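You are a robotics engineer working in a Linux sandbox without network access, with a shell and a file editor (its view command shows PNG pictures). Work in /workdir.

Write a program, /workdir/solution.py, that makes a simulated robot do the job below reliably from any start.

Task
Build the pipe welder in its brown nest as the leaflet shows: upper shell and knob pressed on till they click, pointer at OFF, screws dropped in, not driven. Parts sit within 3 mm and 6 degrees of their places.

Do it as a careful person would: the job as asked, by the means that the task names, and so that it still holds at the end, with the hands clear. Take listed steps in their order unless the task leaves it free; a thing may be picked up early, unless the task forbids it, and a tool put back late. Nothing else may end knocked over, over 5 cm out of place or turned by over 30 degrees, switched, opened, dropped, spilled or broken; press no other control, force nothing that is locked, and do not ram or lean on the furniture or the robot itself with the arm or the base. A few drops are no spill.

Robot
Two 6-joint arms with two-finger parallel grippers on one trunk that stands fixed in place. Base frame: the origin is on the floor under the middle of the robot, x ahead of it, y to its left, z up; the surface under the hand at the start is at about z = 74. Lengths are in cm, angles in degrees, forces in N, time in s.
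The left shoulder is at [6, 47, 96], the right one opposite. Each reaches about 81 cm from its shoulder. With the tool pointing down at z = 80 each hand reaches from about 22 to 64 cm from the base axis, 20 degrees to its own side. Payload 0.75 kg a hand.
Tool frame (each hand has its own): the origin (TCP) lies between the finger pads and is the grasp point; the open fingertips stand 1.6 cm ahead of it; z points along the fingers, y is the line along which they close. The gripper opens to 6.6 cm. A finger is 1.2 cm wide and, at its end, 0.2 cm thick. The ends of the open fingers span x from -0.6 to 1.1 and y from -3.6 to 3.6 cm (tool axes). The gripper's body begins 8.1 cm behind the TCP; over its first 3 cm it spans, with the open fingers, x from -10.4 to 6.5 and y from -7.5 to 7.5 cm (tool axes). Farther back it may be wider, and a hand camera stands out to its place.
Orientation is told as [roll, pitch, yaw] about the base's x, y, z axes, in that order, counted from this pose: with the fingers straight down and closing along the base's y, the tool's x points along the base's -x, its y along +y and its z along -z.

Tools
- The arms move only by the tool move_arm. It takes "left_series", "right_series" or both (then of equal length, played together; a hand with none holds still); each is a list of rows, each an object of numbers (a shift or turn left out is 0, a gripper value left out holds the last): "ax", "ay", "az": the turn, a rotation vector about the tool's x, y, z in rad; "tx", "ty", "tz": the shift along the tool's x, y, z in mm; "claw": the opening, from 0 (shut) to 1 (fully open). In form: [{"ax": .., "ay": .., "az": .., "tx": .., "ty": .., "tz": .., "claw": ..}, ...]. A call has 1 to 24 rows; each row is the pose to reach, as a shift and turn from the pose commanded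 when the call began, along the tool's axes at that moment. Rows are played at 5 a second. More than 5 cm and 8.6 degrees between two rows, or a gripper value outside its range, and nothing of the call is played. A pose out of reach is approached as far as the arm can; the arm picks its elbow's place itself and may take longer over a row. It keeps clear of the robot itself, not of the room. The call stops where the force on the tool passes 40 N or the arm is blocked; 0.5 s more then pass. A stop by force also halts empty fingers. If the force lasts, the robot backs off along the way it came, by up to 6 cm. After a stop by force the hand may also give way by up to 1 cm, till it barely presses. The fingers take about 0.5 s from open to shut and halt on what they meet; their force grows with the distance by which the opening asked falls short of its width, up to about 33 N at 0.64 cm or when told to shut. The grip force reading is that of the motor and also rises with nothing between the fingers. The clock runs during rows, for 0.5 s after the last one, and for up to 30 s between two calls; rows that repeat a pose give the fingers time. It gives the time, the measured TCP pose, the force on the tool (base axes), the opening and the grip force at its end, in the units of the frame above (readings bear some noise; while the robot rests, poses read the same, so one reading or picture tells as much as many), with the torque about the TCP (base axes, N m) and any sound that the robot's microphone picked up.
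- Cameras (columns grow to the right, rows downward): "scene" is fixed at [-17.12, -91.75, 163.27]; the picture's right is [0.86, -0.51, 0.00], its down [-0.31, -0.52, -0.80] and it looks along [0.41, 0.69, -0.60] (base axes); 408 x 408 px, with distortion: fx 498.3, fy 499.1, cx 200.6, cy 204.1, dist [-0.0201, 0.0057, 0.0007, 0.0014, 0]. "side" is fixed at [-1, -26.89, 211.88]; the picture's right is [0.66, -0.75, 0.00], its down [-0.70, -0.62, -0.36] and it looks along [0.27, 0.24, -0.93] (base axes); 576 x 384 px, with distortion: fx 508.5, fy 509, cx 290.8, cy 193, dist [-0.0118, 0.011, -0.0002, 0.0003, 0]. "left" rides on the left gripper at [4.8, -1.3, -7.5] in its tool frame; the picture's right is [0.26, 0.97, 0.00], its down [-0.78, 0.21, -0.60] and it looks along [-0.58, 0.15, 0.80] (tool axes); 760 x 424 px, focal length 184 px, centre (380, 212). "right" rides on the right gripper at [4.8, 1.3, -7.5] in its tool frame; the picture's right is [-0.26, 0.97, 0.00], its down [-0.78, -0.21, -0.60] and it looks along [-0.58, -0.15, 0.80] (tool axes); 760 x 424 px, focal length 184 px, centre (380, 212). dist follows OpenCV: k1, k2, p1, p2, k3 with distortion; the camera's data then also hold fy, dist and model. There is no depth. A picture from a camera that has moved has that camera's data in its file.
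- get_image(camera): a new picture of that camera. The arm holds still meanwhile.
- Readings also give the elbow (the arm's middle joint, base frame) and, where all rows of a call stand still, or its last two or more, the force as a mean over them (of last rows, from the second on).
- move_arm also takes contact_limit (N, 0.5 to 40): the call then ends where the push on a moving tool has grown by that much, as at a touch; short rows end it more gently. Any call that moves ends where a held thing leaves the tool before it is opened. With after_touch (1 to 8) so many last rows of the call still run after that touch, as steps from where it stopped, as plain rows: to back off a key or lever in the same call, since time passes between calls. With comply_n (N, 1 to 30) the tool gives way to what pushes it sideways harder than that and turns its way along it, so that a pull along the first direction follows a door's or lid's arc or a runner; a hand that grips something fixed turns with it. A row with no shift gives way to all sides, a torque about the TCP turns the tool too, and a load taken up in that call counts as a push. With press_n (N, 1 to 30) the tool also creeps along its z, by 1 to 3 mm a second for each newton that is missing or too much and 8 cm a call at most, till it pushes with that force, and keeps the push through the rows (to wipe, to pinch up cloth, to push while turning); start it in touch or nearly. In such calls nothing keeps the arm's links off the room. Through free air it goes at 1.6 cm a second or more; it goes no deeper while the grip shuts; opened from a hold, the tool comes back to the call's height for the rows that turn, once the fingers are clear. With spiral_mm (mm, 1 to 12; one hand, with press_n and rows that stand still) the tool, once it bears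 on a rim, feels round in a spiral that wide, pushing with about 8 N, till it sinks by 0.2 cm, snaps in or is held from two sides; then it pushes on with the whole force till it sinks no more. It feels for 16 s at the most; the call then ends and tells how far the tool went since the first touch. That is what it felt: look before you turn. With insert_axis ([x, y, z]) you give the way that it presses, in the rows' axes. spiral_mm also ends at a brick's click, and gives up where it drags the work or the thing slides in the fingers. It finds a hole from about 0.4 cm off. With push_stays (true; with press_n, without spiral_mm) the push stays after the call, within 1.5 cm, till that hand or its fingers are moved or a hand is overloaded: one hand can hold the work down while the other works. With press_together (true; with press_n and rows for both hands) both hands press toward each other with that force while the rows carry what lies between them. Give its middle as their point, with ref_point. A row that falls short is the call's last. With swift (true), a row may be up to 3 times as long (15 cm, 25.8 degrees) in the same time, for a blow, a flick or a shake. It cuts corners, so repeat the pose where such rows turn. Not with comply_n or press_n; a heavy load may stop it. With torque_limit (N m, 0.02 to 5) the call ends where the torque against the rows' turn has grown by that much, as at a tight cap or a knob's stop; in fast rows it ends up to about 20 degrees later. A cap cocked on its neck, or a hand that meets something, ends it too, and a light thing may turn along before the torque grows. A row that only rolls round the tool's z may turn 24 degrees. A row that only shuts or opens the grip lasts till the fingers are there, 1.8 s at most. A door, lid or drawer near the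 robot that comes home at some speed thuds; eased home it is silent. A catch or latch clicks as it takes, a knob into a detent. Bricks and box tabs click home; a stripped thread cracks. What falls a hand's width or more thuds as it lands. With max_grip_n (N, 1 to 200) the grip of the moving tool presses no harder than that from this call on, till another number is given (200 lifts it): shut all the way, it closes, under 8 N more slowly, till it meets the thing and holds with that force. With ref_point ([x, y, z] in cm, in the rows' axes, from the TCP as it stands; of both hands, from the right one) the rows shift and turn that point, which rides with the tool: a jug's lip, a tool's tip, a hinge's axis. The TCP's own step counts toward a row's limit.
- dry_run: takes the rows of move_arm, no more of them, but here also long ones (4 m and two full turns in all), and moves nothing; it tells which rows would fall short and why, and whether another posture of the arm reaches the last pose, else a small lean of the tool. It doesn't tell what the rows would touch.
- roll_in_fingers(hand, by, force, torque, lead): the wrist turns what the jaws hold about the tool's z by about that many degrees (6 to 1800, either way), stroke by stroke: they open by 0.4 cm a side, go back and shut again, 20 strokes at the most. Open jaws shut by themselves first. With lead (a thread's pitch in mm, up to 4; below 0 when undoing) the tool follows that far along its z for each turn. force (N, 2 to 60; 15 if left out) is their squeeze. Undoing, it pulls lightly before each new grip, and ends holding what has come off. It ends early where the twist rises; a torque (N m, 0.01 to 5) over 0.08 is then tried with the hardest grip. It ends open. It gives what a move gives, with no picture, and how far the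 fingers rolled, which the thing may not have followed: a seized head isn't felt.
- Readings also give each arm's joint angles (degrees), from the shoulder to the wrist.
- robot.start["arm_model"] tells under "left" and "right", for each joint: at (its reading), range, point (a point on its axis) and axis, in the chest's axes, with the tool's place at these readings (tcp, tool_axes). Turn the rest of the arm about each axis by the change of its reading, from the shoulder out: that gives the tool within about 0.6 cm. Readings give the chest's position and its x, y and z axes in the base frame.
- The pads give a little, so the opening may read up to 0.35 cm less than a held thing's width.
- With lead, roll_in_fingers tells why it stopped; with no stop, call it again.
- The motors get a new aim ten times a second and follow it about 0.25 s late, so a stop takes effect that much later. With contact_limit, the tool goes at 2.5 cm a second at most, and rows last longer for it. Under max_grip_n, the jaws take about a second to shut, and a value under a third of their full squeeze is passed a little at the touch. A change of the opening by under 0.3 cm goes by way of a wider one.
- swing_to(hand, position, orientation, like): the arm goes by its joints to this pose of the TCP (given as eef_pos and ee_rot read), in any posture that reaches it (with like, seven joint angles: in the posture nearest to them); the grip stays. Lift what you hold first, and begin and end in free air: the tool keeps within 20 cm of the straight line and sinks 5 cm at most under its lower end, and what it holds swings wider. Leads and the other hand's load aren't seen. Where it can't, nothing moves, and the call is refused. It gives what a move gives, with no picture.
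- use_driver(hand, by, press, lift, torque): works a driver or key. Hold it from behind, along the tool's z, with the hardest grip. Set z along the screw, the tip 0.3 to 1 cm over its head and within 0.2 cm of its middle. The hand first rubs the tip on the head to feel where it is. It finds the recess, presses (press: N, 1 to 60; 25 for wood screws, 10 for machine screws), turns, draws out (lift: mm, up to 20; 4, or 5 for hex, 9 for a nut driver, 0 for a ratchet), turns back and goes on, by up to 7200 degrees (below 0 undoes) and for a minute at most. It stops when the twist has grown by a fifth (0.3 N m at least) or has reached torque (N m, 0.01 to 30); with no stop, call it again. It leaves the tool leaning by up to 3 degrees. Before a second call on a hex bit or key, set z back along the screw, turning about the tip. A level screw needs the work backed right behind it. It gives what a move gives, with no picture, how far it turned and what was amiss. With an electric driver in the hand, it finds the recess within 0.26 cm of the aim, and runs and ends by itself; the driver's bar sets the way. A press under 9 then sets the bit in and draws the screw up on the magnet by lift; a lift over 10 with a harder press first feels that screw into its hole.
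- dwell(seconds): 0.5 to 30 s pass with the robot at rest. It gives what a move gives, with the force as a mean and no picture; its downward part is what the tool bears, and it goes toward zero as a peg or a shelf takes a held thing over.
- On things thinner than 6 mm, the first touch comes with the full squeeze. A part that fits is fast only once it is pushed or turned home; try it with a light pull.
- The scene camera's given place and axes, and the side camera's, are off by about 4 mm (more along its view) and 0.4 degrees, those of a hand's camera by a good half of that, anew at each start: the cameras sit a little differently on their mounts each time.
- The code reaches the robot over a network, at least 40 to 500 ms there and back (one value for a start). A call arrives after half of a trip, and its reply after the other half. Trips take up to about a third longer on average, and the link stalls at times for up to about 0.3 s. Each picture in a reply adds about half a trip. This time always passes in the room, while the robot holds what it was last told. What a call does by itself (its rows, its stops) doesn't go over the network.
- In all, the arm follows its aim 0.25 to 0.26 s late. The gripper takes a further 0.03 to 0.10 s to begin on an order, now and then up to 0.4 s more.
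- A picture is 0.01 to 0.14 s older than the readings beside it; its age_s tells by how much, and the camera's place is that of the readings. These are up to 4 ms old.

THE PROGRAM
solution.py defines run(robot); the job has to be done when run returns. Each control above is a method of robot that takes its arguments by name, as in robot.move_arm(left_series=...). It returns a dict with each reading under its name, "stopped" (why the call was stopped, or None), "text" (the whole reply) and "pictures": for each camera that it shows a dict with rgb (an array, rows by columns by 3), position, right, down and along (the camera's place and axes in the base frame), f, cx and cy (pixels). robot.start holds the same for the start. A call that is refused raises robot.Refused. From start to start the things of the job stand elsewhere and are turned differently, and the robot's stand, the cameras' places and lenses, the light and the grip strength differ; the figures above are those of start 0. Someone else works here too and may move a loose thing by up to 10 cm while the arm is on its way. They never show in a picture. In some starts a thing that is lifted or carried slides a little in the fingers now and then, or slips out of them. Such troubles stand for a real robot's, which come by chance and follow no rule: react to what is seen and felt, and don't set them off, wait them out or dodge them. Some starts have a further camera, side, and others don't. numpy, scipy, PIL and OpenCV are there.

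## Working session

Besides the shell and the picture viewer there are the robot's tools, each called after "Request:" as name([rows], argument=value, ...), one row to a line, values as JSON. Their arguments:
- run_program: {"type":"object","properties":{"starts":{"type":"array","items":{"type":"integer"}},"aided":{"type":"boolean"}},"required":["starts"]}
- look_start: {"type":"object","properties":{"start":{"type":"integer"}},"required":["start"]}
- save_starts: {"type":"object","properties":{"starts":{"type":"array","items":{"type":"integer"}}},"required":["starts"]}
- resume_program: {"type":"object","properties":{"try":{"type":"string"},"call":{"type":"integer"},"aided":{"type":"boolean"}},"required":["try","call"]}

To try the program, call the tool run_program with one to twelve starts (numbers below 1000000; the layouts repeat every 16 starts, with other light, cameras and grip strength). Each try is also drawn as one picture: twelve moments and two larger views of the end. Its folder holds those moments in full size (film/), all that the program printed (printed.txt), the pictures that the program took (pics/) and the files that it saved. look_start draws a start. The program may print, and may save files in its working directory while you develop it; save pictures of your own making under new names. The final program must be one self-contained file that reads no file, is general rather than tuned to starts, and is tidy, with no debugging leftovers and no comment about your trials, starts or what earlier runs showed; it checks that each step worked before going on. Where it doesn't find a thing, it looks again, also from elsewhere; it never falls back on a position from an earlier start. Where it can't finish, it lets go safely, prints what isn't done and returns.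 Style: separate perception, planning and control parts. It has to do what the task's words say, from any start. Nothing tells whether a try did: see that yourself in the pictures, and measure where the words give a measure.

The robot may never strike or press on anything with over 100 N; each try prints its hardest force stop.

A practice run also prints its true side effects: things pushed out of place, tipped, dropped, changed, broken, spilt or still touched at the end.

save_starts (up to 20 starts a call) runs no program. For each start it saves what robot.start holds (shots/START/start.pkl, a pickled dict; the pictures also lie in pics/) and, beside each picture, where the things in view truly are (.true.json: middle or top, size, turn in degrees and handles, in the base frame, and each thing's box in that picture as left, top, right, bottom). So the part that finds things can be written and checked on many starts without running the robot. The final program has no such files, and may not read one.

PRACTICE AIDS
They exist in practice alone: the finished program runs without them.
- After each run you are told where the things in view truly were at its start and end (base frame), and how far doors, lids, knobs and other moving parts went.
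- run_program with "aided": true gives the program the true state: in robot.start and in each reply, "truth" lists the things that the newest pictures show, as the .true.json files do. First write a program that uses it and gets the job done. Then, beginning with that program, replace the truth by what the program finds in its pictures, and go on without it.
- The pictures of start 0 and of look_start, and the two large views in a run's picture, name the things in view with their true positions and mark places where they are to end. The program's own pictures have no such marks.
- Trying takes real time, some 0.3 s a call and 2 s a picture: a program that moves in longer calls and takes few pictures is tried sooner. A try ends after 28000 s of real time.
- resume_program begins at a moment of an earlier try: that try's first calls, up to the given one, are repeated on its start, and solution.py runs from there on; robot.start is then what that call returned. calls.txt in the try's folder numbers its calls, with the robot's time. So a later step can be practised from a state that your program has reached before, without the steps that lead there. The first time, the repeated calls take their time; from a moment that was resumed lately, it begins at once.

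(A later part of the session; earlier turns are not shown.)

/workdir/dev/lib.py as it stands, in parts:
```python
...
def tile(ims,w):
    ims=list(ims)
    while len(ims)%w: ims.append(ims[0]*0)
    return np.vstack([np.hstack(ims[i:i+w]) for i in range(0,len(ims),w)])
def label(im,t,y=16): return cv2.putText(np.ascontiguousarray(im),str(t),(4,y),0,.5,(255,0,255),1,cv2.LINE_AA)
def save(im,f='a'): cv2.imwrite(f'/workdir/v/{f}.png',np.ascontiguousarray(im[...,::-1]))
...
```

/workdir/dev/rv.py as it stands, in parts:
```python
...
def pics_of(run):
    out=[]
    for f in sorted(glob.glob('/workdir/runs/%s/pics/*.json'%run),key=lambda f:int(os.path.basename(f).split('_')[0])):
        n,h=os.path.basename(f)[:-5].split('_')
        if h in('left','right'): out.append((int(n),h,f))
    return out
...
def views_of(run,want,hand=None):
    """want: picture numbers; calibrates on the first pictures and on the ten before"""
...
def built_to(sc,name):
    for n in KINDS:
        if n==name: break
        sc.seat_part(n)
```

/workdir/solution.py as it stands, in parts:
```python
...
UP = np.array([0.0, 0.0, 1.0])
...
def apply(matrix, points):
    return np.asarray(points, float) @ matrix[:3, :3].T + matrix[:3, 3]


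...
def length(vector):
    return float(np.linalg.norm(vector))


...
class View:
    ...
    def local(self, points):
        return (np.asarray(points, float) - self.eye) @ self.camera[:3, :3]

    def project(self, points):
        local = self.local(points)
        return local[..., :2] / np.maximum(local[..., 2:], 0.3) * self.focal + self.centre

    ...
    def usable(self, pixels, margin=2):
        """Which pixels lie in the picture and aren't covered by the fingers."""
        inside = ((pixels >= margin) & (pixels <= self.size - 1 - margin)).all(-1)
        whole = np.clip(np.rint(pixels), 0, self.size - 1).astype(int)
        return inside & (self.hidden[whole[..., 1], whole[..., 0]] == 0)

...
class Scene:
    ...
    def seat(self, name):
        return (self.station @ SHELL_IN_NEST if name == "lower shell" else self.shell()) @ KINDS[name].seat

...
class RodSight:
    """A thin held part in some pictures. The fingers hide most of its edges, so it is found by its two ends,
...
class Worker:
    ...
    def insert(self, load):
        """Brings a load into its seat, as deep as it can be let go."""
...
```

```bash
cd /workdir && cat > /tmp/fin2.py <<'EOF'
import sys; sys.path.insert(0,'/workdir/dev')
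from rv import *
from multiprocessing import Pool
def job(s):
    run='036_start%d'%s; P=pics_of(run); sc,V=views_of(run,[x[0] for x in P[-9:]]); built_to(sc,'screw 1'); ims=[]
    for i in range(1,6):
        h=apply(sc.seat('screw %d'%i),RodSight.HEAD); pts=np.r_[[h],[h-0.7*UP]]
        ok=[n for n in sorted(V) if V[n].usable(V[n].project(pts)).all() and length(V[n].eye-h)<24 and V[n].local(h)[2]>2]
        if not ok: ims.append(label(np.zeros((130,130,3),np.uint8),'%d/%d'%(s,i))); continue
        v=V[ok[-1]]; u=v.project(h); r=1.5*184/v.local(h)[2]
        M=np.array([[65/r,0,65-u[0]*65/r],[0,65/r,65-u[1]*65/r]])
        ims.append(label(cv2.warpAffine(v.rgb,M,(130,130),flags=cv2.INTER_CUBIC),'%d/%d'%(s,i)))
    return ims
with Pool(2) as p: R=p.map(job,range(112,123))
ims=[i for r in R for i in r]+[np.zeros((130,130,3),np.uint8)]*5
save(tile(ims,10),'fin2')
EOF
timeout 120 python /tmp/fin2.py; cmp solution.py bak/solution_037.py && echo same; grep -nE "open\(|pickle|note\(|trace|truth|imwrite|\.save|/workdir|start [0-9]+" solution.py; grep -n "^import\|^from" solution.py; grep -n "#" solution.py | grep -v "====" | cut -c1-150; tail -16 solution.py; python -c "import solution; print('ok')"
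```

```text
same
76:    cosine = (np.trace(first[:3, :3].T @ second[:3, :3]) - 1) / 2
1717:        blur = view.focal[0] * (np.sqrt(np.trace(doubt[3:, 3:])) + np.sqrt(np.trace(doubt[:3, :3])) / 18)
6:import itertools
7:import re
9:import cv2
10:import numpy as np
11:from scipy.optimize import linear_sum_assignment, linprog
12:from scipy.spatial.transform import Rotation
17:# Geometry
228:# Shapes: the fingers, the work station and the parts
504:# Perception: pictures, and fitting shapes to them
1535:# Control: the arms
1743:SETBACKS = (Mishap, ValueError, LookupError, cv2.error)  # A picture that shows too little can defeat a fit.
1977:# Planning: grasps, and ways to bring a part to its seat
2281:# The job: looking round
2504:# The job: handling the parts
    """A held part's pose after it has turned about the line between the fingertips."""
    return pose(TIP) @ turn("y", degrees) @ pose(-TIP) @ held


def run(robot):
    lookout = Lookout(robot)
    try:
        lookout.prepare()
    except SETBACKS as mishap:
        print("Nothing is built:", mishap)
        return
    worker, steps = Worker(lookout), list(KINDS)
    while steps and worker.install(steps[0]):
        steps.pop(0)
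    worker.withdraw()
    print("Not done: " + ", ".join(steps) if steps else "The pipe welder is built.")
ok
```

View /workdir/v/fin2.png

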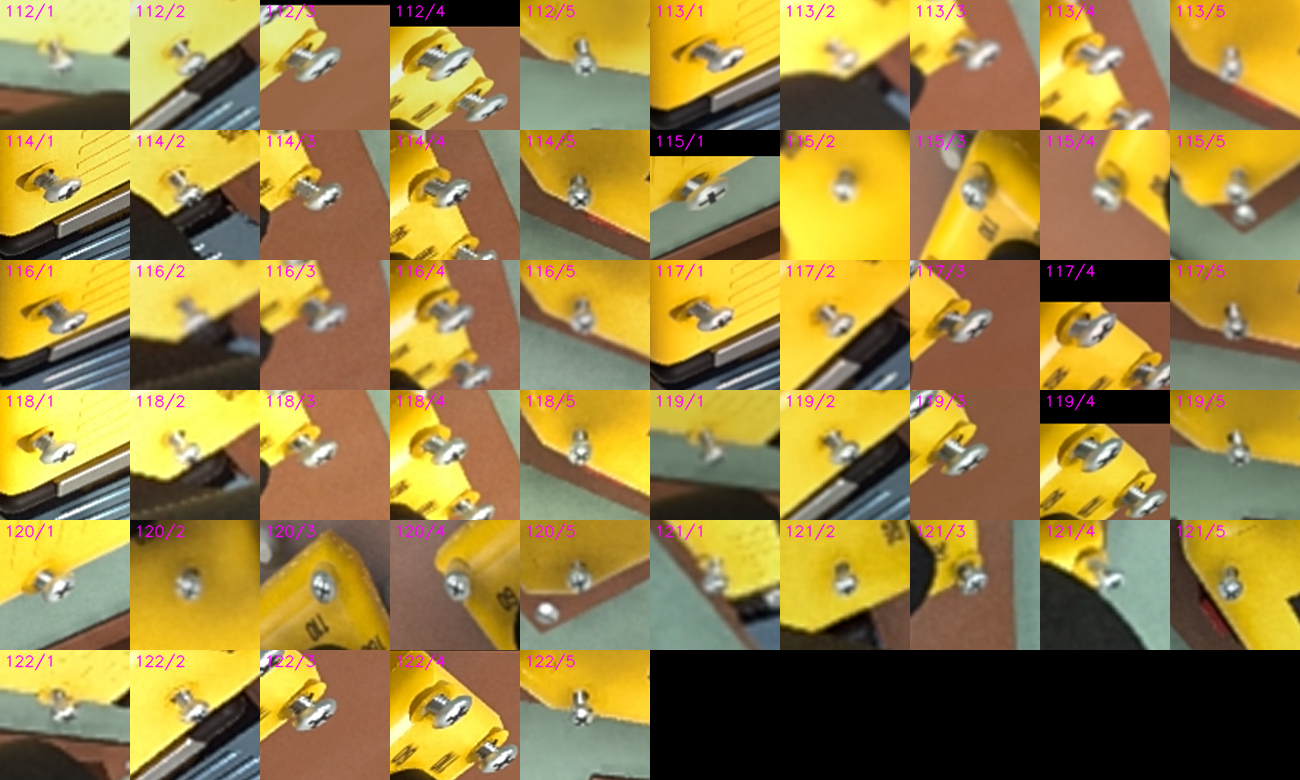

